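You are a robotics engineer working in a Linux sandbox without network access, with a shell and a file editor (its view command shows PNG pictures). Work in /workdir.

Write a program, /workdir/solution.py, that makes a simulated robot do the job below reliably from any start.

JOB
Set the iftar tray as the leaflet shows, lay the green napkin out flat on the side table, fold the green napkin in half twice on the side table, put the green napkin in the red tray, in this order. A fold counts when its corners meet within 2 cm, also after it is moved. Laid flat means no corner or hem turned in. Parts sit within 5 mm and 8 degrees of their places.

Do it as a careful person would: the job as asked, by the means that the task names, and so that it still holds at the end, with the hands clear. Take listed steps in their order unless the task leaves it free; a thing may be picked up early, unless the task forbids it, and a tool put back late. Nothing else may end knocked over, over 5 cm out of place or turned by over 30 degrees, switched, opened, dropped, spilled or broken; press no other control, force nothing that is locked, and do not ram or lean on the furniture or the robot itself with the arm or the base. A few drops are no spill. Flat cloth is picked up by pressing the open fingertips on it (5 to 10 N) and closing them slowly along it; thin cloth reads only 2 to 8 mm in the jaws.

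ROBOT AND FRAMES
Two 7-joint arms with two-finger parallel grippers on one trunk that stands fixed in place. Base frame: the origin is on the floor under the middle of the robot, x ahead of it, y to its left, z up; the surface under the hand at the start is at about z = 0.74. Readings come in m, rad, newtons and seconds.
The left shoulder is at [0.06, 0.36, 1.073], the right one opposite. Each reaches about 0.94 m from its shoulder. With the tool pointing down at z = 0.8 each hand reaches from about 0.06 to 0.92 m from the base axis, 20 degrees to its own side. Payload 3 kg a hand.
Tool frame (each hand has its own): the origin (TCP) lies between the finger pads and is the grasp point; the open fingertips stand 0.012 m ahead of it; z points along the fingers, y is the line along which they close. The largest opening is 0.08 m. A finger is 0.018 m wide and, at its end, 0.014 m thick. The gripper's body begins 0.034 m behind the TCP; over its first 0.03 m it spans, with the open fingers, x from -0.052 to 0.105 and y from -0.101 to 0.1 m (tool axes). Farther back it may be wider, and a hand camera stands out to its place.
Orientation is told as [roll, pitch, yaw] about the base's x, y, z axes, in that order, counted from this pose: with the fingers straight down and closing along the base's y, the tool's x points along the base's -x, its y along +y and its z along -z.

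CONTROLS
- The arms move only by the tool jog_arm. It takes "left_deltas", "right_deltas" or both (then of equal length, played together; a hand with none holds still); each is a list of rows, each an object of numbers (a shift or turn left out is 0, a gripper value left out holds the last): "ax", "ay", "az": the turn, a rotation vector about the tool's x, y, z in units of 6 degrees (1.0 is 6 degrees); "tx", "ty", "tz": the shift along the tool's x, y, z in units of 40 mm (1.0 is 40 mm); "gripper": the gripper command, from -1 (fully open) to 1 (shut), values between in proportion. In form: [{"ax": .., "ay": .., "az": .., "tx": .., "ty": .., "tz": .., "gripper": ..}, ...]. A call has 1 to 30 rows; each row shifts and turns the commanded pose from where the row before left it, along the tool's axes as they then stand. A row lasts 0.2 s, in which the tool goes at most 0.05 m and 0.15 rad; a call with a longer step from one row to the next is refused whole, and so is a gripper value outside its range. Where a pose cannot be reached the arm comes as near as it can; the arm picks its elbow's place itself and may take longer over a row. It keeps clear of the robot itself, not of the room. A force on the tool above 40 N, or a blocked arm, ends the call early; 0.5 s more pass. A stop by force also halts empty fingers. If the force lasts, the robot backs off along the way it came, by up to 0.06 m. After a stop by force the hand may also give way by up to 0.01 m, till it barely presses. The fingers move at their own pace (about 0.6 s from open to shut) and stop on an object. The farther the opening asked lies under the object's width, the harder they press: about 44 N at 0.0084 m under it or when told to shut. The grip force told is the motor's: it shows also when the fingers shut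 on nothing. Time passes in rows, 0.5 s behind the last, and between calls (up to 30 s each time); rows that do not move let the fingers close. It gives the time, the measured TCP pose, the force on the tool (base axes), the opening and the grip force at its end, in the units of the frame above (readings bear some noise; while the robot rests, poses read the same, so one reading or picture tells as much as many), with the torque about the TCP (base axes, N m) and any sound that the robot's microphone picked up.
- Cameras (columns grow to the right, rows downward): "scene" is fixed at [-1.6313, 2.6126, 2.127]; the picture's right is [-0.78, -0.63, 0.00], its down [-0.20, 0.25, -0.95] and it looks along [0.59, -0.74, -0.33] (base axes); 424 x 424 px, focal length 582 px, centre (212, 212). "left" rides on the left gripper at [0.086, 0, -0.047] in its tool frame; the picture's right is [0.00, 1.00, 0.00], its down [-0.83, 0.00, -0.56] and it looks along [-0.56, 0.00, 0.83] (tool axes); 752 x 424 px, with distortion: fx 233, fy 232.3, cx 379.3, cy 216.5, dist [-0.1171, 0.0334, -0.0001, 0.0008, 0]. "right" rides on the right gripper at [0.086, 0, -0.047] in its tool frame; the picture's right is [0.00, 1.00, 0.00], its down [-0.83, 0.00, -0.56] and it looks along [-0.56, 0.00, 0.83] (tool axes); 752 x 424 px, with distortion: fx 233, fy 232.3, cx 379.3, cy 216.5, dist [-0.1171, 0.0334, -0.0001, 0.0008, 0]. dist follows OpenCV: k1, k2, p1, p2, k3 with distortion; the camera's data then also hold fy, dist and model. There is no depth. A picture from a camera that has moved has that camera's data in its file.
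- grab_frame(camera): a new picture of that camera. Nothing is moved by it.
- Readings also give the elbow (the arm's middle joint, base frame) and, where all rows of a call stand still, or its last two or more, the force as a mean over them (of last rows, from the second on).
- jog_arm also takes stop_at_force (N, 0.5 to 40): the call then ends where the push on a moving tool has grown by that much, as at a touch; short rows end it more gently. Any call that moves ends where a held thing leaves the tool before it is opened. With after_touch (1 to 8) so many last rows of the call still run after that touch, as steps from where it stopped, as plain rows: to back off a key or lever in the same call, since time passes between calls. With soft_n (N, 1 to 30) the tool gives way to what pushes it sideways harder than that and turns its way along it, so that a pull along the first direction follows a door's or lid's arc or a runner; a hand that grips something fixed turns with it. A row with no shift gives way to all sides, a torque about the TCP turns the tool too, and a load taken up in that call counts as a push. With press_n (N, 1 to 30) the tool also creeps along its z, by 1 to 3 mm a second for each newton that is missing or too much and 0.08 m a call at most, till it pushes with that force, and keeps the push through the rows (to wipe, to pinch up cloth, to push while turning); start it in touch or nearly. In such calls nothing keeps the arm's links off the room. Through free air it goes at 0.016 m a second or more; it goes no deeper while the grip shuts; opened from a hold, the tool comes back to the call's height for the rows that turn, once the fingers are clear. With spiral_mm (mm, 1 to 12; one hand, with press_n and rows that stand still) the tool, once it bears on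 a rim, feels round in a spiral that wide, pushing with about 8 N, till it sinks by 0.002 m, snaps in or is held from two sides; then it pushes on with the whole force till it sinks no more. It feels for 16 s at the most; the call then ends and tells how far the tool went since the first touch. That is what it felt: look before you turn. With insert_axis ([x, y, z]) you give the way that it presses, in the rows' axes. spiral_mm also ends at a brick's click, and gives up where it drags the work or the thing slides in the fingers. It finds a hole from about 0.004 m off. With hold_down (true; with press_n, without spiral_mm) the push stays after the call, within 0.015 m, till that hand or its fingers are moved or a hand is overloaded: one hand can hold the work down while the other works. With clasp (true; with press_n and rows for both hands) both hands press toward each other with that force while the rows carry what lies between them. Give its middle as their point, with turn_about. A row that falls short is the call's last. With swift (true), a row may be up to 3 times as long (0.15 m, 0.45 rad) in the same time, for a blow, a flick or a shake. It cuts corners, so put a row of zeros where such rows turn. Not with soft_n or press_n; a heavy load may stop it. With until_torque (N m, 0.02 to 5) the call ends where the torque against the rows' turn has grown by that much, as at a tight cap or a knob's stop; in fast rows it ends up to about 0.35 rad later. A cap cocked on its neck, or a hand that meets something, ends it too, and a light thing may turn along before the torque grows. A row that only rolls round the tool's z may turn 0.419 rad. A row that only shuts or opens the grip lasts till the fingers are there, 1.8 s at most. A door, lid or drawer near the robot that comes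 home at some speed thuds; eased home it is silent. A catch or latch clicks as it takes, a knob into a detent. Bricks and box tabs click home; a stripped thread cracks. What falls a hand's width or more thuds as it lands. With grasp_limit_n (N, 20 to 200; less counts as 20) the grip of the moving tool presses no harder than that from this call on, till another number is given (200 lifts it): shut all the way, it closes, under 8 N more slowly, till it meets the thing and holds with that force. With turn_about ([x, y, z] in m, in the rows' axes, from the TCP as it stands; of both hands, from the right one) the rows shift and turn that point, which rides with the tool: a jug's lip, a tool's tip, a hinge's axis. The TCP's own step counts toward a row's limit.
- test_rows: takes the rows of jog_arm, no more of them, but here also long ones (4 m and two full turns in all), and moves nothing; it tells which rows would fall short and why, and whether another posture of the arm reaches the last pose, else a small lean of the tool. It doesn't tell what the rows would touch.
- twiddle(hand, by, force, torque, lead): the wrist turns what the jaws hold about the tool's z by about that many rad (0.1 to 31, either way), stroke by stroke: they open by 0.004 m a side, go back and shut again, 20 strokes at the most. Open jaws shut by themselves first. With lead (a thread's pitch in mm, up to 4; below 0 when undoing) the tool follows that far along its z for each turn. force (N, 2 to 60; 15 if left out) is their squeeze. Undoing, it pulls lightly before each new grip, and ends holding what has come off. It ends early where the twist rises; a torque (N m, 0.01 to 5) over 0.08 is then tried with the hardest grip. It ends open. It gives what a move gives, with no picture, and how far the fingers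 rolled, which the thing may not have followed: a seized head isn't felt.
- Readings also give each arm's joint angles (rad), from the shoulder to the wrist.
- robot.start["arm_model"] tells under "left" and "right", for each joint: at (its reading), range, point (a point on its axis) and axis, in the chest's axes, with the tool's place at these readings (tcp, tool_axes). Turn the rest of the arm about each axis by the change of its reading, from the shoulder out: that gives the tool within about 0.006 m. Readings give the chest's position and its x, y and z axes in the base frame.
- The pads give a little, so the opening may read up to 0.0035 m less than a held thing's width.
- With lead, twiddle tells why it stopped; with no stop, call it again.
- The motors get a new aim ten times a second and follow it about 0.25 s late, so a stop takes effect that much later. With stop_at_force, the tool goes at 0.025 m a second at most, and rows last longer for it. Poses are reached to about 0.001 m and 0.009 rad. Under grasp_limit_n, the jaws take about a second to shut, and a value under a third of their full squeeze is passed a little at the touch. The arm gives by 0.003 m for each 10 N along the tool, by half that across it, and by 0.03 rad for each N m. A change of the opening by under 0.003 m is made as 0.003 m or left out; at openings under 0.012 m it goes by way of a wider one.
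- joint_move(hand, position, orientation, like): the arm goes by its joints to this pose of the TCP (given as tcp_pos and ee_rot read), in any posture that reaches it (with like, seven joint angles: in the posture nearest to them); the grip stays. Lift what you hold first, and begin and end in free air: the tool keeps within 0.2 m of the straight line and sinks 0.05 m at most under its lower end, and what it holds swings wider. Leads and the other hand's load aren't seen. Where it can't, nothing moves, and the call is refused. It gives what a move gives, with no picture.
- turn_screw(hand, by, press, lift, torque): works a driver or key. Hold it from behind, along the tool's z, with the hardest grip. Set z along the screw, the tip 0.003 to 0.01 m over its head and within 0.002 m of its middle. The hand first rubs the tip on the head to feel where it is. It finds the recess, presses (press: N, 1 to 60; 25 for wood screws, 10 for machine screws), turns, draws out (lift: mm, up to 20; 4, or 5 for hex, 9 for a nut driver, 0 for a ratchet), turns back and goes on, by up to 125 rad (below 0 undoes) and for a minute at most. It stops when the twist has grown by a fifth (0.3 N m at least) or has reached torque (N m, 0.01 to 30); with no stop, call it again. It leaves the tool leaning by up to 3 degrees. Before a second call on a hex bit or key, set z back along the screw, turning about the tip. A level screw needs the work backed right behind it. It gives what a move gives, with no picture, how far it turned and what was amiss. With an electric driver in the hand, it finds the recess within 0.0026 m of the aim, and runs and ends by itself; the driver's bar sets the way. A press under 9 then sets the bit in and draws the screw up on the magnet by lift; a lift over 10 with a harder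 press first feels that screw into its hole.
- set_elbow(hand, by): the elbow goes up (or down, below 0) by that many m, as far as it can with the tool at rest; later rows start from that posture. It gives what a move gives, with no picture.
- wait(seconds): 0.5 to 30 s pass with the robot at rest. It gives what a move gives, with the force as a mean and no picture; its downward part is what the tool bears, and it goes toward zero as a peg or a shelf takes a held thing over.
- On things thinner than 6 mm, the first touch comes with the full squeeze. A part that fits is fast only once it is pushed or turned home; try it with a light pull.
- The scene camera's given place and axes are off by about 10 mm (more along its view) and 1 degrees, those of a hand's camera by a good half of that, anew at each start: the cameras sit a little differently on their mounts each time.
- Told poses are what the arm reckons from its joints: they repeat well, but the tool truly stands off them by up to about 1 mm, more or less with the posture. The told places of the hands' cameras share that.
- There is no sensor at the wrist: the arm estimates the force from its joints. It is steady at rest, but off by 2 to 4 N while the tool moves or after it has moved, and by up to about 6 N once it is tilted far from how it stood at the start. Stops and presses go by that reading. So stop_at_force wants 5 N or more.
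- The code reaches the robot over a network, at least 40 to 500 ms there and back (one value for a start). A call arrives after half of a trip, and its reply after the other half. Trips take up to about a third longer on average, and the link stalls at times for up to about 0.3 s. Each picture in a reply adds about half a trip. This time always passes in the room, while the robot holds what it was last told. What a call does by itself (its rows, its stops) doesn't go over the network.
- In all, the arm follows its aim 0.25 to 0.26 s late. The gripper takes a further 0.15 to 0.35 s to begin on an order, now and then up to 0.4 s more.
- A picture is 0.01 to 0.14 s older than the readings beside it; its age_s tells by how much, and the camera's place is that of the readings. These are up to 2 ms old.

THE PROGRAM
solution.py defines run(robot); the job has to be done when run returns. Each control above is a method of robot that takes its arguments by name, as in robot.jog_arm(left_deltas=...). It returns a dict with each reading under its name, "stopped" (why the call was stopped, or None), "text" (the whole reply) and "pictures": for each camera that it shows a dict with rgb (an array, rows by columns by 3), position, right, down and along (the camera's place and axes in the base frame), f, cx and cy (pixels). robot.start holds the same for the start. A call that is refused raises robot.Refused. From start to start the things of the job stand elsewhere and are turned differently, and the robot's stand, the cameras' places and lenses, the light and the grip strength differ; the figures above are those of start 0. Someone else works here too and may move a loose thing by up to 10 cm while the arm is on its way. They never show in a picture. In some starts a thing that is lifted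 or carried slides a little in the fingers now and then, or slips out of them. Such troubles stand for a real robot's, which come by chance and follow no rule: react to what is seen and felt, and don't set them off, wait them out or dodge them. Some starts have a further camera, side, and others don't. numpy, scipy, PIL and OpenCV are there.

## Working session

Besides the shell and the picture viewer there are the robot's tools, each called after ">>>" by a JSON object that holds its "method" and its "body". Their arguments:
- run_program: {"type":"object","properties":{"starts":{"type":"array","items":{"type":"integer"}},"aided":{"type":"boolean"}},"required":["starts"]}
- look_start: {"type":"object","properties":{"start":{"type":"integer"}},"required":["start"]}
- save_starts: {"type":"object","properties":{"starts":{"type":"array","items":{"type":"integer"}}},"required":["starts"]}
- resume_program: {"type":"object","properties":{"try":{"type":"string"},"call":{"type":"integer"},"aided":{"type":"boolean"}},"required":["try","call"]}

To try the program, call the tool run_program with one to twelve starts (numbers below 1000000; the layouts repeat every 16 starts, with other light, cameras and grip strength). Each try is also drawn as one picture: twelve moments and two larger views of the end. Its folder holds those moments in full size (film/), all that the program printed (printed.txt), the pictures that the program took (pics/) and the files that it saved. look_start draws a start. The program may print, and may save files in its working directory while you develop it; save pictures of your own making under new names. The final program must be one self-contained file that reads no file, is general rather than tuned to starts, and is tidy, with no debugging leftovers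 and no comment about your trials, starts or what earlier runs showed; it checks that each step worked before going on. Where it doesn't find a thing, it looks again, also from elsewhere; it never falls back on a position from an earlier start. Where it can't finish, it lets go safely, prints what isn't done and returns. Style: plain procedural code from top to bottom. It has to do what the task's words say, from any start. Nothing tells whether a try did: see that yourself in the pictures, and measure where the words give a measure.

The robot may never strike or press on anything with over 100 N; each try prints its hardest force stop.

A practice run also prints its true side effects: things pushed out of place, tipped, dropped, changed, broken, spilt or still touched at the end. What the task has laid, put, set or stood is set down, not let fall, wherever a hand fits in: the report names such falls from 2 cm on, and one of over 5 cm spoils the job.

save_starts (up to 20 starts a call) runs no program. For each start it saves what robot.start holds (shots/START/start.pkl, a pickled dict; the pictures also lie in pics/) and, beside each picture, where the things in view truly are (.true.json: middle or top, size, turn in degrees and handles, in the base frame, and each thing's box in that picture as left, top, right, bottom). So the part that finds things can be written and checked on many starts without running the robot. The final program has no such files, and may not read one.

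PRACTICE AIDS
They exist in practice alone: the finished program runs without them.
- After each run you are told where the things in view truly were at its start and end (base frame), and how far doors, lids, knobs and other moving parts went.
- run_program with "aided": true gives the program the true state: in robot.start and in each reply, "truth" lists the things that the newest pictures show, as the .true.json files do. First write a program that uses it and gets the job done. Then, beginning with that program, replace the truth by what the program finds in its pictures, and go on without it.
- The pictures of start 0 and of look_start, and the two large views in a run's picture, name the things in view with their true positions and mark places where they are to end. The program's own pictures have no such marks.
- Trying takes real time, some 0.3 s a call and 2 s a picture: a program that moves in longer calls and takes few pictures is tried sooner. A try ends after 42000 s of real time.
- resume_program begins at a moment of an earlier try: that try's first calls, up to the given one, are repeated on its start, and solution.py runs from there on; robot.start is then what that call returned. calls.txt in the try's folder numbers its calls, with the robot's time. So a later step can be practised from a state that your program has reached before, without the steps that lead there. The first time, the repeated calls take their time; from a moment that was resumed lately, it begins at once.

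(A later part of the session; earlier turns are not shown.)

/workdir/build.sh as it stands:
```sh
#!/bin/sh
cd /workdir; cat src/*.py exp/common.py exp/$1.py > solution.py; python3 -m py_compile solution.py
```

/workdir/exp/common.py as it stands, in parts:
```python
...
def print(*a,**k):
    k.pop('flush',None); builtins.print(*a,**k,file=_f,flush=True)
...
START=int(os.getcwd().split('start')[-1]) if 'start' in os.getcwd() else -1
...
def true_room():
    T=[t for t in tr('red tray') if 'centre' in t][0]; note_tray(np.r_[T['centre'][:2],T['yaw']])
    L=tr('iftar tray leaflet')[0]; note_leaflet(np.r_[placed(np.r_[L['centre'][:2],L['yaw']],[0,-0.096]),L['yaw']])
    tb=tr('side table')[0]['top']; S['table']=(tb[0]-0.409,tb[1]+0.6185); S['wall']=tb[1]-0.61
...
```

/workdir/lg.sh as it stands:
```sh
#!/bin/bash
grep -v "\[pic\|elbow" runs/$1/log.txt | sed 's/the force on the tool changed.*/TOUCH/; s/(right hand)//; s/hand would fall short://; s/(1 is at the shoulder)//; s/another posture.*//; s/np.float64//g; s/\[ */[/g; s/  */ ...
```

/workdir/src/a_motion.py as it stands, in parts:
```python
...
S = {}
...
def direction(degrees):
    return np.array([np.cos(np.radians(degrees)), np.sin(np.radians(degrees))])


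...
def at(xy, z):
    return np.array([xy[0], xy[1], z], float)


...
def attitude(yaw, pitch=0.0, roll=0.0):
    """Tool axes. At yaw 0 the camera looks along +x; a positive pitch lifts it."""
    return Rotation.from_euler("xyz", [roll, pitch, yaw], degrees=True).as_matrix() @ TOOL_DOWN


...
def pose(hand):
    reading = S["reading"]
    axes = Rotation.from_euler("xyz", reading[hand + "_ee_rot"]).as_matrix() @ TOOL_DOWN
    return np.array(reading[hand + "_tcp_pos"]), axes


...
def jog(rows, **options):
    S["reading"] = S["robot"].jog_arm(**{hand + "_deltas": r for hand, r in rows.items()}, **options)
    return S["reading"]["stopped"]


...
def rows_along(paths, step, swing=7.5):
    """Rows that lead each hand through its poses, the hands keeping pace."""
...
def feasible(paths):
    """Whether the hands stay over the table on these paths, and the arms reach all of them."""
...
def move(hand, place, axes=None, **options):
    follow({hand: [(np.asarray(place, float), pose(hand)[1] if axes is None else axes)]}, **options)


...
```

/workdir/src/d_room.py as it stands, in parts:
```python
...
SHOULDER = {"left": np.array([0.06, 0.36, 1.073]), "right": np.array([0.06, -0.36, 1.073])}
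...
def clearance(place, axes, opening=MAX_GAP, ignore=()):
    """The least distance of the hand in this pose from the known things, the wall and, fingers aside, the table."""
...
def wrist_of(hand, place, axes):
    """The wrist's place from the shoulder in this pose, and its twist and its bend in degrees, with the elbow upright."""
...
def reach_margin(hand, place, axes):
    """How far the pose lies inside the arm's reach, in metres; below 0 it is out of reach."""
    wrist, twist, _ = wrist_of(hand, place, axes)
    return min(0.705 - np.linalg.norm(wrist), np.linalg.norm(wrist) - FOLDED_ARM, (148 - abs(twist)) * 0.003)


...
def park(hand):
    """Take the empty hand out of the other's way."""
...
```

>>> {"method": "run_program", "body": {"starts": [33,35,52,37,38,39,40,41,42,45,46,47], "aided": true}}

```text
start 33: the program ran to its end; ended at 458 s after 313 calls; force stops 0; side effects: none; picture: runs/084_start33/film.png
truly, at the start (base frame, m): red tray middle [0.529, -0.245, 0.748], turned -99.0 degrees; steel coaster middle [0.523, -0.606, 0.755], turned 19.0 degrees; tea glass middle [0.67, -0.584, 0.794], turned -171.0 degrees; glass cover middle [0.64, -0.466, 0.766], turned -90.0 degrees; date bowl middle [0.539, -0.449, 0.762], turned 81.0 degrees; date middle [0.387, -0.608, 0.753], turned 82.0 degrees; date middle [0.45, -0.442, 0.759], turned 133.0 degrees; date middle [0.412, -0.56, 0.759], turned 8.0 degrees; green napkin middle [0.53, -0.015, 0.754], its own corners [[0.491, -0.026, 0.741], [0.456, 0.033, 0.757], [0.534, 0.103, 0.77], [0.599, -0.123, 0.741]], 36% lying open; side table top [0.725, -0.265, 0.74], turned -90.0 degrees; red tray top [0.475, -0.237, 0.744], turned -99.0 degrees; wooden board middle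 [0.53, -0.51, 0.745], turned -90.0 degrees; iftar tray leaflet middle [0.834, -0.257, 0.873], turned -86.0 degrees
truly, at the end (base frame, m): red tray middle [0.529, -0.245, 0.748], turned -99.0 degrees; steel coaster middle [0.616, -0.313, 0.752], turned -10.0 degrees; tea glass middle [0.617, -0.313, 0.792], turned -163.0 degrees; glass cover middle [0.617, -0.313, 0.846], turned -75.0 degrees; date bowl middle [0.631, -0.216, 0.756], turned 110.0 degrees; date middle [0.387, -0.608, 0.753], turned 61.0 degrees; date middle [0.627, -0.239, 0.757], turned 173.0 degrees; date middle [0.63, -0.22, 0.757], turned -6.0 degrees; green napkin middle [0.53, -0.015, 0.754], its own corners [[0.491, -0.026, 0.741], [0.456, 0.033, 0.757], [0.534, 0.103, 0.77], [0.599, -0.123, 0.741]], 36% lying open; side table top [0.725, -0.265, 0.74], turned -90.0 degrees; red tray top [0.475, -0.237, 0.744], turned -99.0 degrees; wooden board middle [0.533, -0.509, 0.745], turned -90.0 degrees

start 35: the program ran to its end; ended at 357 s after 302 calls; force stops 0; side effects: none; picture: runs/084_start35/film.png
truly, at the start (base frame, m): red tray middle [0.422, -0.032, 0.748], turned 81.0 degrees; steel coaster middle [0.473, -0.321, 0.758], turned -86.0 degrees; tea glass middle [0.585, -0.429, 0.784], turned 171.0 degrees; glass cover middle [0.567, -0.225, 0.766], turned -114.0 degrees; date bowl middle [0.366, -0.252, 0.762], turned -86.0 degrees; date middle [0.265, -0.238, 0.749], turned -84.0 degrees; date middle [0.482, -0.234, 0.759], turned -19.0 degrees; date middle [0.272, -0.334, 0.749], turned -85.0 degrees; green napkin middle [0.476, 0.158, 0.759], its own corners [[0.447, 0.129, 0.741], [0.393, 0.172, 0.756], [0.443, 0.205, 0.754], [0.563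, 0.099, 0.743]], 27% lying open; side table top [0.625, -0.065, 0.74], turned -90.0 degrees; red tray top [0.476, -0.041, 0.744], turned 81.0 degrees; iftar tray leaflet middle [0.801, -0.1, 0.873], turned -79.0 degrees; wooden board middle [0.446, -0.281, 0.745], turned -86.0 degrees
truly, at the end (base frame, m): red tray middle [0.422, -0.032, 0.748], turned 81.0 degrees; steel coaster middle [0.336, 0.033, 0.752], turned -41.0 degrees; tea glass middle [0.335, 0.033, 0.792], turned -114.0 degrees; glass cover middle [0.334, 0.033, 0.846], turned -68.0 degrees; date bowl middle [0.319, -0.061, 0.756], turned -57.0 degrees; date middle [0.324, -0.038, 0.757], turned -12.0 degrees; date middle [0.319, -0.056, 0.757], turned -7.0 degrees; date middle [0.272, -0.334, 0.749], turned -85.0 degrees; green napkin middle [0.476, 0.158, 0.759], its own corners [[0.447, 0.129, 0.741], [0.393, 0.172, 0.756], [0.443, 0.205, 0.754], [0.563, 0.099, 0.743]], 27% lying open; side table top [0.625, -0.065, 0.74], turned -90.0 degrees; red tray top [0.476, -0.041, 0.744], turned 81.0 degrees; wooden board middle [0.446, -0.281, 0.745], turned -86.0 degrees

start 52: the program ran to its end; ended at 492 s after 316 calls; force stops 0; side effects: none; picture: runs/084_start52/film.png
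truly, at the start (base frame, m): red tray middle [0.424, -0.219, 0.748], turned -97.0 degrees; steel coaster middle [0.376, -0.582, 0.758], turned 56.0 degrees; tea glass middle [0.663, -0.561, 0.767], turned -85.0 degrees; glass cover middle [0.543, -0.46, 0.766], turned -90.0 degrees; date bowl middle [0.398, -0.469, 0.762], turned -90.0 degrees; date middle [0.449, -0.606, 0.749], turned 149.0 degrees; date middle [0.479, -0.473, 0.759], turned 92.0 degrees; green napkin middle [0.398, 0.035, 0.757], its own corners [[0.36, 0.022, 0.741], [0.319, 0.079, 0.743], [0.37, 0.103, 0.759], [0.468, -0.062, 0.741]], 31% lying open; side table top [0.625, -0.265, 0.74], turned -90.0 degrees; red tray top [0.369, -0.213, 0.744], turned -97.0 degrees; iftar tray leaflet middle [0.768, -0.273, 0.873], turned -100.0 degrees; wooden board middle [0.433, -0.504, 0.745], turned -90.0 degrees
truly, at the end (base frame, m): red tray middle [0.424, -0.219, 0.748], turned -97.0 degrees; steel coaster middle [0.513, -0.281, 0.752], turned 131.0 degrees; tea glass middle [0.514, -0.282, 0.792], turned 15.0 degrees; glass cover middle [0.514, -0.282, 0.846], turned -60.0 degrees; date bowl middle [0.526, -0.185, 0.756], turned -18.0 degrees; date middle [0.522, -0.205, 0.757], turned -7.0 degrees; date middle [0.528, -0.163, 0.757], turned 174.0 degrees; date middle [0.526, -0.185, 0.757], turned 172.0 degrees; green napkin middle [0.398, 0.035, 0.757], its own corners [[0.36, 0.022, 0.741], [0.319, 0.079, 0.743], [0.37, 0.103, 0.759], [0.468, -0.062, 0.741]], 31% lying open; side table top [0.625, -0.265, 0.74], turned -90.0 degrees; red tray top [0.369, -0.213, 0.744], turned -97.0 degrees; iftar tray leaflet middle [0.768, -0.273, 0.873], turned -100.0 degrees; wooden board middle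 [0.435, -0.494, 0.745], turned -89.0 degrees

start 37: the program ran to its end; ended at 446 s after 355 calls; force stops 0; side effects: none; picture: runs/084_start37/film.png
truly, at the start (base frame, m): red tray middle [0.45, -0.042, 0.748], turned -88.0 degrees; steel coaster middle [0.444, -0.369, 0.758], turned -22.0 degrees; tea glass middle [0.675, -0.387, 0.784], turned 54.0 degrees; glass cover middle [0.561, -0.3, 0.766], turned -125.0 degrees; date bowl middle [0.389, -0.27, 0.762], turned -88.0 degrees; date middle [0.371, -0.348, 0.759], turned -80.0 degrees; date middle [0.274, -0.237, 0.759], turned 17.0 degrees; green napkin middle [0.5, 0.238, 0.756], its own corners [[0.465, 0.217, 0.741], [0.434, 0.24, 0.756], [0.456, 0.282, 0.754], [0.594, 0.204, 0.741]], 28% lying open; side table top [0.625, -0.065, 0.74], turned -90.0 degrees; red tray top [0.395, -0.045, 0.744], turned -88.0 degrees; iftar tray leaflet middle [0.779, -0.093, 0.873], turned -102.0 degrees; wooden board middle [0.426, -0.305, 0.745], turned -88.0 degrees
truly, at the end (base frame, m): red tray middle [0.45, -0.042, 0.748], turned -88.0 degrees; steel coaster middle [0.548, -0.092, 0.752], turned -22.0 degrees; tea glass middle [0.548, -0.093, 0.792], turned 84.0 degrees; glass cover middle [0.548, -0.093, 0.846], turned -95.0 degrees; date bowl middle [0.543, 0.009, 0.756], turned -28.0 degrees; date middle [0.543, -0.011, 0.757], turned -174.0 degrees; date middle [0.352, -0.306, 0.759], turned 73.0 degrees; date middle [0.542, 0.009, 0.757], turned -177.0 degrees; green napkin middle [0.5, 0.238, 0.756], its own corners [[0.465, 0.217, 0.741], [0.434, 0.24, 0.756], [0.456, 0.282, 0.754], [0.594, 0.204, 0.741]], 28% lying open; side table top [0.625, -0.065,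 0.74], turned -90.0 degrees; red tray top [0.395, -0.045, 0.744], turned -88.0 degrees; wooden board middle [0.426, -0.305, 0.745], turned -88.0 degrees

start 38: the program ran to its end; ended at 375 s after 273 calls; force stops 0; side effects: none; picture: runs/084_start38/film.png
truly, at the start (base frame, m): red tray middle [0.49, -0.126, 0.748], turned 171.0 degrees; steel coaster middle [0.455, -0.452, 0.758], turned -90.0 degrees; tea glass middle [0.549, -0.493, 0.794], turned 101.0 degrees; glass cover middle [0.557, -0.357, 0.766], turned -63.0 degrees; date bowl middle [0.284, -0.314, 0.76], turned 87.0 degrees; date middle [0.379, -0.453, 0.759], turned -9.0 degrees; date middle [0.36, -0.513, 0.749], turned -130.0 degrees; green napkin middle [0.407, 0.13, 0.757], its own corners [[0.372, 0.108, 0.741], [0.372, 0.176, 0.786], [0.378, 0.209, 0.741], [0.488, 0.058, 0.741]], 29% lying open; side table top [0.625, -0.165, 0.74], turned -90.0 degrees; red tray top [0.498, -0.071, 0.744], turned 171.0 degrees; iftar tray leaflet middle [0.794, -0.206, 0.873], turned -84.0 degrees; wooden board middle [0.43, -0.41, 0.745], turned -90.0 degrees
truly, at the end (base frame, m): red tray middle [0.49, -0.126, 0.748], turned 171.0 degrees; steel coaster middle [0.424, -0.214, 0.752], turned -90.0 degrees; tea glass middle [0.423, -0.214, 0.792], turned 131.0 degrees; glass cover middle [0.423, -0.214, 0.846], turned -48.0 degrees; date bowl middle [0.522, -0.228, 0.756], turned 161.0 degrees; date middle [0.503, -0.224, 0.757], turned -91.0 degrees; date middle [0.542, -0.231, 0.757], turned 80.0 degrees; date middle [0.524, -0.228, 0.757], turned 82.0 degrees; green napkin middle [0.407, 0.13, 0.757], its own corners [[0.372, 0.108, 0.741], [0.372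, 0.176, 0.786], [0.378, 0.209, 0.741], [0.488, 0.058, 0.741]], 29% lying open; side table top [0.625, -0.165, 0.74], turned -90.0 degrees; red tray top [0.498, -0.071, 0.744], turned 171.0 degrees; iftar tray leaflet middle [0.794, -0.206, 0.873], turned -84.0 degrees; wooden board middle [0.43, -0.408, 0.745], turned -91.0 degrees

start 39: the program ran to its end; ended at 386 s after 271 calls; force stops 1, the hardest at 40 N; side effects: none; picture: runs/084_start39/film.png
truly, at the start (base frame, m): red tray middle [0.411, -0.118, 0.748], turned 91.0 degrees; steel coaster middle [0.45, -0.431, 0.758], turned -92.0 degrees; tea glass middle [0.535, -0.434, 0.794], turned -92.0 degrees; glass cover middle [0.589, -0.327, 0.763], turned -159.0 degrees; date bowl middle [0.426, -0.34, 0.762], turned 2.0 degrees; date middle [0.342, -0.369, 0.759], turned -143.0 degrees; date middle [0.386, -0.431, 0.759], turned 66.0 degrees; date middle [0.286, -0.462, 0.759], turned 92.0 degrees; green napkin middle [0.437, 0.11, 0.756], its own corners [[0.399, 0.092, 0.741], [0.369, 0.162, 0.743], [0.489, 0.255, 0.741], [0.49, 0.006, 0.747]], 36% lying open; side table top [0.625, -0.165, 0.74], turned -90.0 degrees; red tray top [0.466, -0.117, 0.744], turned 91.0 degrees; iftar tray leaflet middle [0.802, -0.202, 0.873], turned -109.0 degrees; wooden board middle [0.426, -0.388, 0.745], turned -92.0 degrees
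truly, at the end (base frame, m): red tray middle [0.411, -0.118, 0.748], turned 91.0 degrees; steel coaster middle [0.314, -0.067, 0.752], turned 89.0 degrees; tea glass middle [0.315, -0.066, 0.792], turned -32.0 degrees; glass cover middle [0.315, -0.066, 0.846], turned -56.0 degrees; date bowl middle [0.315, -0.166, 0.756], turned 33.0 degrees; date middle [0.316, -0.188, 0.757], turned 1.0 degrees; date middle [0.316, -0.167, 0.757], turned -179.0 degrees; date middle [0.316, -0.147, 0.757], turned -180.0 degrees; green napkin middle [0.437, 0.11, 0.756], its own corners [[0.399, 0.092, 0.741], [0.369, 0.162, 0.743], [0.489, 0.255, 0.741], [0.49, 0.006, 0.747]], 36% lying open; side table top [0.625, -0.165, 0.74], turned -90.0 degrees; red tray top [0.466, -0.117, 0.744], turned 91.0 degrees; wooden board middle [0.426, -0.388, 0.745], turned -92.0 degrees

start 40: the program ran to its end; ended at 359 s after 274 calls; force stops 0; side effects: none; picture: runs/084_start40/film.png
truly, at the start (base frame, m): red tray middle [0.537, -0.228, 0.748], turned 118.0 degrees; steel coaster middle [0.549, -0.602, 0.756], turned 141.0 degrees; tea glass middle [0.761, -0.572, 0.767], turned -96.0 degrees; glass cover middle [0.635, -0.462, 0.766], turned -88.0 degrees; date bowl middle [0.533, -0.478, 0.762], turned 122.0 degrees; date middle [0.435, -0.446, 0.759], turned 55.0 degrees; date middle [0.349, -0.554, 0.749], turned 52.0 degrees; date middle [0.444, -0.562, 0.759], turned 6.0 degrees; green napkin middle [0.525, -0.003, 0.755], its own corners [[0.494, -0.027, 0.741], [0.475, 0.029, 0.78], [0.474, 0.06, 0.745], [0.62, -0.059, 0.759]], 29% lying open; side table top [0.725, -0.265, 0.74], turned -90.0 degrees; red tray top [0.586, -0.202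, 0.744], turned 118.0 degrees; wooden board middle [0.526, -0.51, 0.745], turned -88.0 degrees; iftar tray leaflet middle [0.901, -0.309, 0.873], turned -94.0 degrees
truly, at the end (base frame, m): red tray middle [0.537, -0.228, 0.748], turned 118.0 degrees; steel coaster middle [0.427, -0.228, 0.752], turned 144.0 degrees; tea glass middle [0.428, -0.228, 0.792], turned -56.0 degrees; glass cover middle [0.428, -0.228, 0.846], turned -58.0 degrees; date bowl middle [0.474, -0.313, 0.756], turned -176.0 degrees; date middle [0.474, -0.312, 0.757], turned -152.0 degrees; date middle [0.483, -0.331, 0.757], turned -151.0 degrees; date middle [0.464, -0.295, 0.757], turned 27.0 degrees; green napkin middle [0.525, -0.003, 0.755], its own corners [[0.494, -0.027, 0.741], [0.475, 0.029, 0.78], [0.474, 0.06, 0.745], [0.62, -0.059, 0.759]], 29% lying open; side table top [0.725, -0.265, 0.74], turned -90.0 degrees; red tray top [0.586, -0.202, 0.744], turned 118.0 degrees; wooden board middle [0.526, -0.51, 0.745], turned -88.0 degrees; iftar tray leaflet middle [0.901, -0.309, 0.873], turned -94.0 degrees

start 41: the program ran to its end; ended at 187 s after 175 calls; force stops 0; side effects: none; picture: runs/084_start41/film.png
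truly, at the start (base frame, m): red tray middle [0.464, 0.047, 0.748], turned -85.0 degrees; steel coaster middle [0.437, -0.306, 0.755], turned 102.0 degrees; tea glass middle [0.65, -0.343, 0.767], turned 63.0 degrees; glass cover middle [0.593, -0.177, 0.763], turned 58.0 degrees; date bowl middle [0.325, -0.202, 0.762], turned 91.0 degrees; date middle [0.484, -0.164, 0.759], turned -14.0 degrees; date middle [0.296, -0.326, 0.749], turned -22.0 degrees; green napkin middle [0.424, 0.277, 0.756], its own corners [[0.399, 0.246, 0.741], [0.338, 0.263, 0.75], [0.368, 0.312, 0.744], [0.532, 0.223, 0.741]], 30% lying open; side table top [0.625, 0.035, 0.74], turned -90.0 degrees; red tray top [0.409, 0.043, 0.744], turned -85.0 degrees; wooden board middle [0.43, -0.21, 0.745], turned -90.0 degrees; iftar tray leaflet middle [0.795, -0.025, 0.873], turned -88.0 degrees
truly, at the end (base frame, m): red tray middle [0.464, 0.047, 0.748], turned -85.0 degrees; steel coaster middle [0.565, 0.004, 0.752], turned 87.0 degrees; tea glass middle [0.65, -0.343, 0.767], turned 63.0 degrees; glass cover middle [0.593, -0.177, 0.763], turned 58.0 degrees; date bowl middle [0.325, -0.202, 0.762], turned 91.0 degrees; date middle [0.484, -0.164, 0.759], turned -14.0 degrees; date middle [0.285, -0.126, 0.759], turned 85.0 degrees; date middle [0.296, -0.326, 0.749], turned -22.0 degrees; green napkin middle [0.424, 0.277, 0.756], its own corners [[0.399, 0.246, 0.741], [0.338, 0.263, 0.75], [0.368, 0.312, 0.744], [0.532, 0.223, 0.741]], 30% lying open; side table top [0.625, 0.035, 0.74], turned -90.0 degrees; red tray top [0.409, 0.043, 0.744], turned -85.0 degrees; wooden board middle [0.43, -0.21, 0.745], turned -90.0 degrees; iftar tray leaflet middle [0.795, -0.025, 0.873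], turned -88.0 degrees

start 42: the program ran to its end; ended at 427 s after 355 calls; force stops 0; side effects: none; picture: runs/084_start42/film.png
truly, at the start (base frame, m): red tray middle [0.423, -0.036, 0.748], turned -91.0 degrees; steel coaster middle [0.408, -0.377, 0.758], turned -175.0 degrees; tea glass middle [0.661, -0.383, 0.766], turned -92.0 degrees; glass cover middle [0.599, -0.25, 0.762], turned 20.0 degrees; date bowl middle [0.398, -0.269, 0.762], turned -92.0 degrees; date middle [0.275, -0.247, 0.754], turned -30.0 degrees; date middle [0.325, -0.249, 0.759], turned -90.0 degrees; date middle [0.338, -0.371, 0.759], turned 86.0 degrees; green napkin middle [0.501, 0.245, 0.754], its own corners [[0.468, 0.23, 0.741], [0.426, 0.294, 0.745], [0.479, 0.314, 0.747], [0.552, 0.13, 0.741]], 32% lying open; side table top [0.625, -0.065, 0.74], turned -90.0 degrees; red tray top [0.368, -0.035, 0.744], turned -91.0 degrees; iftar tray leaflet middle [0.806, -0.076, 0.873], turned -82.0 degrees; wooden board middle [0.432, -0.306, 0.745], turned -92.0 degrees
truly, at the end (base frame, m): red tray middle [0.423, -0.036, 0.748], turned -91.0 degrees; steel coaster middle [0.52, -0.09, 0.752], turned 140.0 degrees; tea glass middle [0.52, -0.091, 0.792], turned 47.0 degrees; glass cover middle [0.52, -0.091, 0.846], turned 34.0 degrees; date bowl middle [0.521, 0.009, 0.756], turned -33.0 degrees; date middle [0.275, -0.247, 0.753], turned -1.0 degrees; date middle [0.52, -0.01, 0.757], turned 0.0 degrees; date middle [0.52, 0.009, 0.757], turned 179.0 degrees; green napkin middle [0.501, 0.245, 0.754], its own corners [[0.468, 0.23, 0.741], [0.426, 0.294, 0.745], [0.479, 0.314, 0.747], [0.552, 0.13, 0.741]], 32% lying open; side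 table top [0.625, -0.065, 0.74], turned -90.0 degrees; red tray top [0.368, -0.035, 0.744], turned -91.0 degrees; wooden board middle [0.434, -0.306, 0.745], turned -92.0 degrees; iftar tray leaflet middle [0.806, -0.076, 0.873], turned -82.0 degrees

start 45: the program ran to its end; ended at 353 s after 259 calls; force stops 0; side effects: none; picture: runs/084_start45/film.png
truly, at the start (base frame, m): red tray middle [0.542, -0.252, 0.748], turned -103.0 degrees; steel coaster middle [0.549, -0.569, 0.758], turned 94.0 degrees; tea glass middle [0.775, -0.566, 0.767], turned -96.0 degrees; glass cover middle [0.655, -0.454, 0.766], turned 57.0 degrees; date bowl middle [0.495, -0.474, 0.762], turned -90.0 degrees; date middle [0.395, -0.453, 0.759], turned 132.0 degrees; date middle [0.457, -0.583, 0.759], turned -96.0 degrees; date middle [0.405, -0.591, 0.759], turned -169.0 degrees; green napkin middle [0.573, -0.024, 0.754], its own corners [[0.533, -0.035, 0.741], [0.499, 0.035, 0.75], [0.552, 0.049, 0.742], [0.637, -0.142, 0.741]], 33% lying open; side table top [0.725, -0.265, 0.74], turned -90.0 degrees; red tray top [0.489, -0.239, 0.744], turned -103.0 degrees; wooden board middle [0.53, -0.51, 0.745], turned -90.0 degrees
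truly, at the end (base frame, m): red tray middle [0.542, -0.252, 0.748], turned -103.0 degrees; steel coaster middle [0.624, -0.325, 0.752], turned 64.0 degrees; tea glass middle [0.623, -0.326, 0.792], turned -34.0 degrees; glass cover middle [0.623, -0.326, 0.846], turned 58.0 degrees; date bowl middle [0.646, -0.23, 0.756], turned -46.0 degrees; date middle [0.646, -0.229, 0.757], turned 167.0 degrees; date middle [0.641, -0.249, 0.757], turned -11.0 degrees; date middle [0.65, -0.207, 0.758], turned 169.0 degrees; green napkin middle [0.573, -0.024, 0.754], its own corners [[0.533, -0.035, 0.741], [0.499, 0.035, 0.75], [0.552, 0.049, 0.742], [0.637, -0.142, 0.741]], 33% lying open; side table top [0.725, -0.265, 0.74], turned -90.0 degrees; red tray top [0.489, -0.239, 0.744], turned -103.0 degrees; iftar tray leaflet middle [0.88, -0.309, 0.873], turned -89.0 degrees; wooden board middle [0.53, -0.51, 0.745], turned -90.0 degrees

start 46: the program ran to its end; ended at 476 s after 371 calls; force stops 0; side effects: none; picture: runs/084_start46/film.png
truly, at the start (base frame, m): red tray middle [0.447, -0.12, 0.748], turned 80.0 degrees; steel coaster middle [0.417, -0.474, 0.758], turned 15.0 degrees; tea glass middle [0.58, -0.568, 0.767], turned -167.0 degrees; glass cover middle [0.542, -0.32, 0.766], turned -70.0 degrees; date bowl middle [0.443, -0.34, 0.762], turned -87.0 degrees; date middle [0.339, -0.339, 0.759], turned -17.0 degrees; date middle [0.344, -0.387, 0.759], turned 45.0 degrees; date middle [0.283, -0.368, 0.759], turned -149.0 degrees; green napkin middle [0.476, 0.08, 0.754], its own corners [[0.442, 0.048, 0.741], [0.401, 0.113, 0.741], [0.484, 0.233, 0.741], [0.555, -0.013, 0.741]], 37% lying open; side table top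 [0.625, -0.165, 0.74], turned -90.0 degrees; red tray top [0.501, -0.129, 0.744], turned 80.0 degrees; iftar tray leaflet middle [0.763, -0.214, 0.873], turned -88.0 degrees; wooden board middle [0.429, -0.398, 0.745], turned -93.0 degrees
truly, at the end (base frame, m): red tray middle [0.447, -0.12, 0.748], turned 80.0 degrees; steel coaster middle [0.363, -0.051, 0.752], turned 106.0 degrees; tea glass middle [0.362, -0.051, 0.792], turned 89.0 degrees; glass cover middle [0.362, -0.052, 0.846], turned -26.0 degrees; date bowl middle [0.344, -0.149, 0.756], turned -161.0 degrees; date middle [0.341, -0.169, 0.757], turned 171.0 degrees; date middle [0.344, -0.15, 0.757], turned 171.0 degrees; date middle [0.347, -0.13, 0.757], turned -9.0 degrees; green napkin middle [0.476, 0.08, 0.754], its own corners [[0.442, 0.048, 0.741], [0.401, 0.113, 0.741], [0.484, 0.233, 0.741], [0.555, -0.013, 0.741]], 37% lying open; side table top [0.625, -0.165, 0.74], turned -90.0 degrees; red tray top [0.501, -0.129, 0.744], turned 80.0 degrees; wooden board middle [0.429, -0.398, 0.745], turned -93.0 degrees; iftar tray leaflet middle [0.763, -0.214, 0.873], turned -88.0 degrees

start 47: the program ran to its end; ended at 440 s after 344 calls; force stops 0; side effects: none; picture: runs/084_start47/film.png
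truly, at the start (base frame, m): red tray middle [0.434, -0.162, 0.748], turned -91.0 degrees; steel coaster middle [0.456, -0.497, 0.758], turned -114.0 degrees; tea glass middle [0.561, -0.529, 0.784], turned -168.0 degrees; glass cover middle [0.565, -0.384, 0.766], turned 6.0 degrees; date bowl middle [0.405, -0.377, 0.762], turned -92.0 degrees; date middle [0.296, -0.325, 0.759], turned -41.0 degrees; date middle [0.392, -0.511, 0.749], turned 21.0 degrees; date middle [0.482, -0.37, 0.759], turned 81.0 degrees; green napkin middle [0.504, 0.138, 0.754], its own corners [[0.462, 0.109, 0.74], [0.419, 0.164, 0.749], [0.537, 0.28, 0.741], [0.601, 0.047, 0.743]], 39% lying open; side table top [0.625, -0.165, 0.74], turned -90.0 degrees; red tray top [0.379, -0.161, 0.744], turned -91.0 degrees; iftar tray leaflet middle [0.732, -0.181, 0.873], turned -87.0 degrees; wooden board middle [0.439, -0.415, 0.745], turned -92.0 degrees
truly, at the end (base frame, m): red tray middle [0.434, -0.162, 0.748], turned -91.0 degrees; steel coaster middle [0.53, -0.214, 0.752], turned 13.0 degrees; tea glass middle [0.531, -0.213, 0.792], turned -138.0 degrees; glass cover middle [0.531, -0.213, 0.846], turned 21.0 degrees; date bowl middle [0.532, -0.117, 0.756], turned -19.0 degrees; date middle [0.531, -0.117, 0.757], turned -1.0 degrees; date middle [0.392, -0.511, 0.749], turned 21.0 degrees; date middle [0.532, -0.138, 0.757], turned 173.0 degrees; green napkin middle [0.504, 0.138, 0.754], its own corners [[0.462, 0.109, 0.74], [0.419, 0.164, 0.749], [0.537, 0.28, 0.741], [0.601, 0.047, 0.743]], 39% lying open; side table top [0.625, -0.165, 0.74], turned -90.0 degrees; red tray top [0.379, -0.161, 0.744], turned -91.0 degrees; wooden board middle [0.439, -0.415, 0.745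], turned -92.0 degrees
```

```bash
cd /workdir; for s in 33 35 52 37 38 39 40 41 42 45 46 47; do echo "== $s"; ./lg.sh 084_start$s | grep "broke\|EXC\|jog_arm" | cut -c1-110; ./lg.sh 084_start$s | tail -1 | sed 's/ z0[.0-9]* t[0-9]*//g' | cut -c1-200; done
```

```text
== 33
 ! 93 jog_arm stopped in row 6 : the held thing left the tool; the commanded pose is now the measured one
set_next_part broke off: a move was stopped (stopped in row 6 : the held thing left the tool; the commanded po
 ! 125 jog_arm stopped in row 8 : TOUCH
set_next_part broke off: the hand finds no room.
set_next_part broke off: the hand finds no room.
set_next_part broke off: the hand finds no room.
TRUE cove [1.4 0.6] | bowl [1.4 -0.8] | coas [1.6 -0.4] | date [24.7 -1.1] y2 | date [5.5 -1.2] y3 | glas [1.4 0.6]
== 35
set_next_part broke off: the hand finds no room.
set_next_part broke off: the hand finds no room.
set_next_part broke off: the hand finds no room.
set_next_part broke off: the hand finds no room.
TRUE cove [-1.6 0.1] | bowl [1.2 0.2] | coas [-1.3 -1.9] | date [24.7 -1.1] y-3 | date [6.2 1. ] y2 | glas [-1.4 -0.9]
== 52
 ! 75 jog_arm stopped in row 8 : TOUCH
 ! 122 jog_arm stopped in row 8 : TOUCH
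set_next_part broke off: the bowl is no longer where it was seen.
 ! 229 jog_arm stopped in row 1 : the held thing left the tool; the commanded pose is now the measured one
TRUE cove [-0.4 0. ] | bowl [-0.2 0.1] | coas [-1.3 -1.1] | date [20.2 -1.4] y0 | date [-22.3 -0.6] y1 | date [-0.2 0.1] y-1 | glas [-0.4 0. ]
== 37
 ! 123 jog_arm stopped in row 8 : TOUCH
 ! 238 jog_arm stopped in row 13 : the held thing left the tool; the commanded pose is now the measured one
set_next_part broke off: a move was stopped (stopped in row 13 : the held thing left the tool; the commanded p
set_next_part broke off: the hand finds no room.
set_next_part broke off: the hand finds no room.
 ! 315 jog_arm stopped in row 12 : TOUCH
set_next_part broke off: the hand finds no room.
TRUE cove [2.4 -0.8] | bowl [-1.7 -2.3] | coas [1.4 -0.8] | date [18.3 -3. ] y4 | date [-1.8 -3.3] y1 | glas [2.4 -0.8]
== 38
 ! 75 jog_arm stopped in row 8 : TOUCH
TRUE cove [0.4 0.4] | bowl [-1.6 -1.3] | coas [-0.6 0.2] | date [17.8 -2.2] y8 | date [-21.8 -1.4] y-1 | date [-3.5 -1.6] y1 | glas [0.4 0.4]
== 39
 ! 72 jog_arm stopped in row 8 : the force on the tool passed its limit at 40 N (the readings are from after t
 ! 96 jog_arm stopped in row 8 : TOUCH
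TRUE cove [1.7 -1.9] | bowl [-0.3 -0.2] | coas [0.7 -0.9] | date [-22.3 -0.8] y0 | date [-1.3 -1.2] y0 | date [18.7 -1.5] y-1 | glas [1.7 -1.9]
== 40
 ! 123 jog_arm stopped in row 8 : TOUCH
 ! 147 jog_arm stopped in row 8 : TOUCH
TRUE cove [-0.8 -0.8] | bowl [0.5 -1.5] | coas [-0.4 0.1] | date [1.4 -1.9] y0 | date [-19.6 -1. ] y1 | date [21.1 -1.1] y-1 | glas [-0.8 -0.8]
== 41
set_next_part broke off: the hand finds no room.
set_next_part broke off: the hand finds no room.
set_next_part broke off: the hand finds no room.
set_next_part broke off: the hand finds no room.
TRUE coas [-0.4 -0.1]
== 42
set_next_part broke off: the hand finds no room.
set_next_part broke off: the hand finds no room.
 ! 335 jog_arm the right forearm leant on something, up to 32 N | stopped in row 7 : the arm was blocked (fore
set_next_part broke off: a move was stopped (stopped in row 7 : the arm was blocked (forearm on something outs
 ! 337 jog_arm the right forearm leant on something, up to 102 N | hardest press of base, trunk or arm so far:
move broke off: a move was stopped (stopped in row 3 : the arm was blocked (forearm on something outside); the
 ! 339 jog_arm hardest press of base, trunk or arm so far: 81 N
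 ! 342 jog_arm hardest press of base, trunk or arm so far: 81 N
 ! 346 jog_arm hardest press of base, trunk or arm so far: 81 N
 ! 350 jog_arm hardest press of base, trunk or arm so far: 81 N
set_next_part broke off: the hand finds no room.
 ! 353 jog_arm hardest press of base, trunk or arm so far: 81 N
 ! 355 jog_arm hardest press of base, trunk or arm so far: 81 N
TRUE cove [1.3 0.9] | bowl [-0.7 0.2] | coas [0.3 0.9] | date [18.3 -0.5] y1 | date [-0.7 -0.8] y0 | glas [1.3 0.9]
== 45
 ! 84 jog_arm stopped in row 8 : TOUCH
TRUE cove [1.9 -1.4] | bowl [1.2 -0.6] | coas [0.7 -0.7] | date [0.2 -0.8] y0 | date [20.8 -1.2] y2 | date [-22.1 -1.9] y2 | glas [1.9 -1.4]
== 46
 ! 127 jog_arm heard: thud | stopped in row 6 : the held thing left the tool; the commanded pose is now the me
set_next_part broke off: a move was stopped (stopped in row 6 : the held thing left the tool; the commanded po
 ! 133 jog_arm stopped in row 3 : TOUCH
 ! 174 jog_arm stopped in row 8 : TOUCH
 ! 222 jog_arm stopped in row 8 : TOUCH
TRUE cove [0.2 -1.5] | bowl [-0.4 -0.6] | coas [1.4 -2.3] | date [-20.7 -1.1] y1 | date [-1.4 -0.8] y1 | date [18.8 -0.3] y1 | glas [1.2 -1.3]
== 47
 ! 71 jog_arm stopped in row 9 : the held thing left the tool; the commanded pose is now the measured one
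set_next_part broke off: a move was stopped (stopped in row 9 : the held thing left the tool; the commanded po
 ! 134 jog_arm stopped in row 8 : TOUCH
set_next_part broke off: the date is no longer where it was seen.
set_next_part broke off: the hand finds no room.
set_next_part broke off: the hand finds no room.
TRUE cove [-2.7 0.9] | bowl [-0.7 0.2] | coas [-1.7 -0.1] | date [-0.7 -0.8] y0 | date [20.3 0.6] y-6 | glas [-2.7 0.9]
```

```bash
cd /workdir && grep -v "\[pic" runs/084_start42/log.txt | sed -n '/^SET 6/,$p' | sed 's/(1 is at the shoulder)//; s/right hand would fall short://' | cut -c1-250 | head -40; grep elbow runs/084_start*/log.txt | awk -F'[][,]' '$3<-0.56{print $1,$2,$3,$4}' | cut -c6-80 | tr '\n' ';'
```

```text
SET 6 call 304
TRUE cove [1.3 0.9] z0.846 t0 | bowl [-0.7  0.2] z0.756 t0 | coas [0.3 0.9] z0.752 t0 | date [18.3 -0.5] z0.757 t44 y1 | date [-0.7 -0.8] z0.757 t44 y0 | glas [1.3 0.9] z0.792 t0
   fit take 1 date 0.47 [ 0.274 -0.246  0.759] e[-2  1  5] 32/37 y-1
   fit take 2 date 0.46 [ 0.275 -0.246  0.756] e[-1  1  2] 35/37 y-2
   fingers call 311 t 387.5 1759 None [ 0.2733 -0.2462  0.7641] [-0.6  0.2 22. ] F [ 0.   0.2 -0.9] gap 0.0155 18.0
set_next_part broke off: the hand finds no room.
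   fingers call 320 t 396.2 1804 None [ 0.2734 -0.2465  0.7651] [-0.7  0.4 22. ] F [ 0.5 -0.3  0.2] gap 0.0311 0.0
    elbow 327 [0.08, -0.5469, 1.34] ['g', 'survey', 'look_at', 'follow']
    ! 335 jog_arm the right forearm leant on something, up to 32 N | stopped in row 7 (right hand): the arm was blocked (forearm on something outside); the commanded pose is now the measured one
    elbow 335 [0.079, -0.609, 1.2841] ['g', 'survey', 'look_at', 'follow']
set_next_part broke off: a move was stopped (stopped in row 7 (right hand): the arm was blocked (forearm on something outside); the commanded pose is now the measured one).
    ! 337 jog_arm the right forearm leant on something, up to 102 N | hardest press of base, trunk or arm so far: 81 N | stopped in row 3 (right hand): the arm was blocked (forearm on something outside); the commanded pose is now the measured one
move broke off: a move was stopped (stopped in row 3 (right hand): the arm was blocked (forearm on something outside); the commanded pose is now the measured one).
    ! 339 jog_arm hardest press of base, trunk or arm so far: 81 N
    ! 342 jog_arm hardest press of base, trunk or arm so far: 81 N
    ! 346 jog_arm hardest press of base, trunk or arm so far: 81 N
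    ! 350 jog_arm hardest press of base, trunk or arm so far: 81 N
survey date 0.43 [ 0.275 -0.246  0.751] e[ 0  1 -2] 26/34 y-5
set_next_part broke off: the hand finds no room.
    ! 353 jog_arm hardest press of base, trunk or arm so far: 81 N
    ! 355 jog_arm hardest press of base, trunk or arm so far: 81 N
TRUE cove [1.3 0.9] z0.846 t0 | bowl [-0.7  0.2] z0.756 t0 | coas [0.3 0.9] z0.752 t0 | date [18.3 -0.5] z0.757 t44 y1 | date [-0.7 -0.8] z0.757 t44 y0 | glas [1.3 0.9] z0.792 t0
084_start40/log.txt:    elbow 206  0.102  -0.5818  1.3081;084_start40/log.txt:    elbow 209  0.125  -0.601  1.2839;084_start42/log.txt:    elbow 335  0.079  -0.609  1.2841;084_start47/log.txt:    elbow 301  0.2339  -0.5699  1.2529;
```

```bash
cd /workdir && ./lg.sh 084_start41 | sed -n '/^SET 1/,$p' | cut -c1-200 | head -12; echo; for s in 33 35 37 47; do echo == $s; ./lg.sh 084_start$s | sed -n '/^SET 6/,$p' | grep -v TRUE | cut -c1-150 | head -9; done;  ./lg.sh 084_start39 | sed -n 3,12p | cut -c1-250; sed -n '330,338p' runs/084_start42/calls.txt | cut -c1-200
```

```text
SET 1 call 91
TRUE coas [-0.4 -0.1] z0.752 t0
 ! 92 test_rows right row 17, 18, 19 (row 17: the arm is stretched; short by 0.031 m and 0.0 rad; 
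 ! 93 test_rows right row 15, 16, 17 (row 15: the arm is stretched; short by 0.057 m and 0.0 rad; no clear posture reaches the last pose from here; it does with the tool turned by [0.052, -0.419, -0.2
set_next_part broke off: the hand finds no room.
 fit look_closer 2 glas 0.28 [0.649 -0.343 0.767] e[-1 0 0] 87/87 y5
survey cove 0.38 [0.593 -0.177 0.763] e[0 0 0] 19/19 | bowl 0.62 [0.325 -0.202 0.762] e[0 0 0] 1/0 | date 0.54 [0.295 -0.325 0.75 ] e[-1 1 1] 3/180 y-0 | date 0.52 [0.286 -0.126 0.76 ] e[1 0 1] 1/0 y-
 ! 118 test_rows right row 4 (row 4: the arm is stretched; short by 0.02 m and 0.07 rad; 
 ! 119 test_rows right row 4, 5 (row 4: the arm is stretched; short by 0.012 m and 0.052 rad; no clear posture reaches the last pose from here; it does with the tool turned by [0.052, -0.419, -0.297] 
set_next_part broke off: the hand finds no room.
 fit look_closer 2 glas 0.28 [0.65 -0.342 0.766] e[0 1 -1] 87/87 y4
survey cove 0.38 [0.593 -0.177 0.763] e[0 0 0] 19/19 | bowl 0.62 [0.325 -0.202 0.762] e[0 0 0] 1/0 | date 0.54 [0.295 -0.325 0.75 ] e[-1 1 1] 3/180 y-0 | date 0.52 [0.286 -0.126 0.76 ] e[1 0 1] 1/0 y-

== 33
SET 6 call 229
 fit take 1 date 0.46 [0.385 -0.611 0.757] e[-2 -3 4] 42/27 y6
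 fit take 2 date 0.44 [0.387 -0.608 0.753] e[0 0 0] 30/27 y-2
 fingers call 236 t 343.8 1472 None [0.3872 -0.6071 0.7604] [66. -0. -0.1] F [0.3 0.5 -0.6] gap 0.016 18.7
set_next_part broke off: the hand finds no room.
 fingers call 245 t 354.8 1537 None [0.3881 -0.6074 0.7616] [65.5 -0. -0.1] F [-1. -0.4 -0.1] gap 0.0319 0.0
survey date 0.46 [0.387 -0.609 0.75 ] e[0 0 -2] 20/26 y-2
 fit take 1 date 0.46 [0.385 -0.611 0.756] e[-2 -2 4] 32/26 y-1
 fit take 2 date 0.43 [0.386 -0.609 0.754] e[-1 0 2] 30/26 y-1
== 35
SET 6 call 282
set_next_part broke off: the hand finds no room.
survey date 0.49 [0.273 -0.334 0.747] e[1 0 -2] 2/180 y-2
set_next_part broke off: the hand finds no room.
== 37
SET 6 call 226
 fit take 1 date 0.54 [0.274 -0.237 0.763] e[0 0 4] 8/0 y-1
 fit take 2 date 0.47 [0.276 -0.236 0.759] e[2 1 0] 0/0 y-2
 fingers call 233 t 304.7 1368 None [0.2797 -0.2357 0.7671] [14.6 -5.6 21.6] F [1.6 -1.4 1.6] gap 0.0158 17.9
 ! 238 jog_arm stopped in row 13 : the held thing left the tool; the commanded pose is now the measured one
set_next_part broke off: a move was stopped (stopped in row 13 : the held thing left the tool; the commanded pose is now the measured one).
survey date 0.53 [0.352 -0.306 0.758] e[1 0 -1] 3/90 y1
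 fit take 1 date 0.40 [0.35 -0.306 0.759] e[-1 0 0] 0/90 y-7
 fit take 2 date 0.40 [0.35 -0.306 0.759] e[-1 0 0] 0/90 y-7
== 47
SET 6 call 336
 fit take 1 date 0.46 [0.39 -0.511 0.751] e[-2 0 2] 8/90 y-0
 fit take 2 date 0.39 [0.391 -0.511 0.749] e[-1 0 0] 0/90 y-2
set_next_part broke off: the hand finds no room.
 fit take 1 coas 0.44 [0.45 -0.431 0.758] e[0 0 0] 0/0
 fit take 2 coas 0.44 [0.45 -0.431 0.758] e[0 0 0] 0/0
 fingers call 63 t 90.1 321 None [0.4502 -0.4309 0.7664] [-45.2 -0. -0.2] F [0.7 1.2 -1.1] gap 0.0584 21.7
 fit bring_to_seat 1 coas 0.40 [0.312 -0.068 0.797] e[0 0 0] 0/0
 ! 72 jog_arm stopped in row 8 : the force on the tool passed its limit at 40 N (the readings are from after the stop); the commanded pose is now the measured one
 fingers call 73 t 105.1 440 None [0.3135 -0.0682 0.7604] [135.2 -0.1 0.2] F [0. 0.2 -1.1] gap 0.0744 0.1
 fit look_closer 2 coas 0.55 [0.315 -0.068 0.752] e[1 -1 0] 0/0
SET 1 call 80
TRUE coas [0.7 -0.9] z0.752 t0
 fit take 1 glas 0.45 [0.534 -0.434 0.794] e[-1 0 0] 0/0
330 403.8 s test_rows
331 407.4 s jog_arm
332 407.5 s grab_frame
333 407.7 s test_rows
334 407.8 s test_rows
335 409.8 s jog_arm
336 409.9 s test_rows
337 412.0 s jog_arm
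338 412.1 s test_rows
```

```bash
cd /workdir && for r in 083_start{0,1,4,6,10,11} 084_start{33,35,52,37,38,39,40,42,45,46,47}; do echo "$r $(./lg.sh $r | sed -n '/^SET 4/,$p' | grep "gap 0.03[2-9]\|TRUE" | sed 's/.*None \[[^]]* \([0-9.]*\) *\] \(\[[^]]*\]\).*gap \([0-9.]*\).*/\1\2/; s/TRUE.*bowl \(\[[^]]*\]\)/B\1/; s/| coas[^|]*//; s/| glas.*//; s/ z0[.0-9]*//g; s/| date//g' | sed -n '2,$p' | uniq | tr '\n' ' ' | sed 's/\.[0-9] *\([] ]\)/\1/g' | cut -c1-420)"; done
```

```text
083_start0 0.7756[94 -35 -2] B[1 -1] t0  [-0 -2] t44 y4  0.7573[92 6. 0] [94 -30. -2] B[1 -1] t0  [-0 -2] t44 y4  [20. -0] t136 y-1  0.7567[153 5 11. ] 0.7854[94 -24 -1] B[1 -1] t0  [-21 -1] t90 y0  [-0 -2] t44 y4  [20. -0] t136 y-1  
083_start1 0.7665[45. 0 0] 0.7749[81 -35 5] B[2 1] t0  [0 1. ] t44 y-1  0.7664[98 5 0] 0.7845[81 -29 4] B[2 1] t0  [0 1. ] t44 y-1  [21 1] t44 y0  
083_start4 0.7675[3 -0 0] 0.7746[83. -35 4] B[0 3] t0  [-1 3. ] t44 y-1  
083_start6 [-8 5 35] B[-0 -0] t0  [7 0] t0 y0  
083_start10 0.7666[-0 0. 0] 0.7755[89 -35 0] B[0 0] t0  [-1 0] t44 y1  0.7681[179 0 5] 0.7851[88 -29 0] B[0 0] t0  [-1 0] t44 y1  [19 2] t44 y-3  0.7639[138 0 0] B[0 0] t0  [-1 0] t44 y1  [19 2] t44 y-3  
083_start11 0.7658[0 0. -0. ] [104 -35. -9. ] B[0 1. ] t0  [0 1. ] t44 y-1  0.7647[156 -3. -0] B[0 1. ] t0  [0 1. ] t44 y-1  0.7665[8. 0 -5] 0.7841[104 -29. -7] B[0 1. ] t0  [20. 2] t136 y-1  [0 1. ] t44 y-1  
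084_start33 0.7666[97 -0 -0. ] 0.7745[80 -35 5] B[1 -0] t0  [7 -0] t0 y1  0.7673[44 4 -4] 0.7837[80 -29 5] B[1 -0] t0  [24 -1] t44 y2  [5 -1] t0 y3  
084_start35 0.7735[69 -0 -0] 0.7752[80. -0 0. ] B[1 0] t0  [7 0] t0 y1  0.7558[21 -8 20] 0.7668[66 -20 9. ] B[1 0] t0  [7 0] t0 y1  0.7668[52 12 -9] [79 15 -3. ] B[1 0] t0  [24 -1] t180 y-3  [6 1. ] t0 y2  
084_start52 0.7673[2 -0 0] B[-0 0] t0  [-0 0] t44 y-1  0.7656[-24 -2 -5] 0.7843[82 -29 3] B[-0 0] t0  [20 -1] t44 y0  [-0 0] t44 y-1  0.7664[-47 -9 -8. ] 0.7859[83. -23 3] B[-0 0] t0  [20 -1] t44 y0  [-22 -0] t44 y1  [-0 0] t44 y-1  
084_start37 B[-0 -2] t0  0.7673[26 0 0] 0.7736[92 -36 -1] B[-1 -2] t0  [-1 -2] t44 y1  0.7664[184 -0 6] 0.7841[92 -30 -1] B[-1 -2] t0  [18 -3. ] t44 y4  [-1 -3] t44 y1  0.7664[156 4 10] [158 4 11] 0.7666[155 5. 10] B[-1 -2] t0  [18 -3. ] t44 y4  [-1 -3] t44 y1  
084_start38 B[-1 -1] t0  0.7663[-4 0 -0. ] 0.7743[-9 5 35] B[-1 -1] t0  [-3 -1] t44 y0  [73 5 -1] 0.7849[-8 4 29] B[-1 -1] t0  [17 -2] t44 y8  [-3 -1] t44 y0  [89 12 -0] 0.7851[-8 3 24. ] B[-1 -1] t0  [17 -2] t44 y8  [-21 -1] t44 y-1  [-3 -1] t44 y1  
084_start39 0.7745[91. -0. 0] B[-0 -0] t0  [-1 -1] t0 y0  0.7832[90 7 0] B[-0 -0] t0  [-1 -1] t0 y0  [18 -1] t0 y-1  0.7823[91. 0. -0] B[-0 -0] t0  [-22 -0] t0 y0  [-1 -1] t0 y0  [18 -1] t0 y-1  
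084_start40 0.7669[-36 0 -0] 0.7744[117 -0 -0] B[0 -1] t0  [1 -1] t0 y0  [97 15 1] 0.7843[117 13 7] B[0 -1] t0  [1 -1] t0 y0  [21 -1] t0 y-1  0.7671[-39 0. -0] [117 0 -0. ] B[0 -1] t0  [1 -1] t0 y0  [-19 -1. ] t180 y1  [21 -1] t0 y-1  
084_start42 B[-0 0] t0  [-3 0 0] 0.7745[89 -36. 1. ] B[-0 0] t0  [0 -0] t44 y1  [1 -0 -6. ] [89 -30 0] B[-0 0] t0  [18 -0] t44 y1  [-0 -0] t44 y0  
084_start45 0.7671[42 0 0] 0.7756[77 -35 8] B[0 0] t0  [-1. -0] t44 y0  0.7666[-8 -1. -6] 0.7833[77 -29 7. ] B[1 -0] t0  [0 -0] t44 y0  [20 -1] t44 y1  0.7658[94 11 1. ] 0.7858[76 -23 5] B[1 -0] t0  [0 -0] t44 y0  [20 -1] t44 y2  [-22 -1] t77 y2  
084_start46 B[-0 -1] t0  0.7658[-1 0 -0] 0.7737[80 -0 0] B[-0 -0] t0  [-1 -0] t0 y1  0.7661[-15 -4 -15] 0.7831[80 15 -2] B[-0 -0] t0  [-1 -0] t0 y1  [18 -0] t0 y1  0.7835[80 -0 0] B[-0 -0] t0  [-20 -1] t0 y1  [-1 -0] t0 y1  [18 -0] t0 y1  
084_start47 B[-0 0] t0  0.7666[93 -0 -0. ] 0.7745[89 -36. 0] B[-0 0] t0  [-0 -0] t44 y0  [67 5 -2] 0.7838[89 -30. 0] B[-0 0] t0  [-0 -0] t44 y0  [20 0] t44 y-6  
```

```bash
cd /workdir && cat > exp/e23.py <<'EOF'
def main(robot):
    true_room(); move('left',[.45,pose('left')[0][1]+.2,1.07]); park('left'); rng=np.random.default_rng(START); L=[]
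    q=lambda:np.array(S['reading']['right_joint angles'])
    while robot.n<150:
        r=rng.choice([.3,.32,.36,.45,.52]); b=rng.uniform(-30,50); p=at(SHOULDER['right'][:2]+r*direction(b),rng.uniform(.9,.95))
        A=attitude(b+rng.uniform(-70,170),rng.choice([0,0,30,-15]))
        if reach_margin('right',p,A)<0 or clearance(p,A)<.03: continue
        path={'right':[(p,A)]}
        if not feasible(path): continue
        rows=rows_along(path,.04)['right']+[{}]*int(rng.choice([0,6])); n=int(rng.choice([3,6,30]))
        for i in range(0,len(rows),n):
            a=q(),pose('right'); jog({'right':rows[i:i+n]}); L.append((*a,rows[i:i+n],q(),S['reading']['right_elbow']))
        e=S['reading']['right_elbow']; print(r,round(b),round(wrist_of('right',p,A)[1]),len(rows),n,q().round(2),np.round(e,2))
        if e[1]<-.5:
            S['reading']=robot.set_elbow(hand='right',by=0.15); print('   raised',q().round(2),np.round(S['reading']['right_elbow'],2),S['reading']['time'])
    pickle.dump(L,open('q.pkl','wb'))
EOF
./build.sh e23
```

```text
(no output)
```

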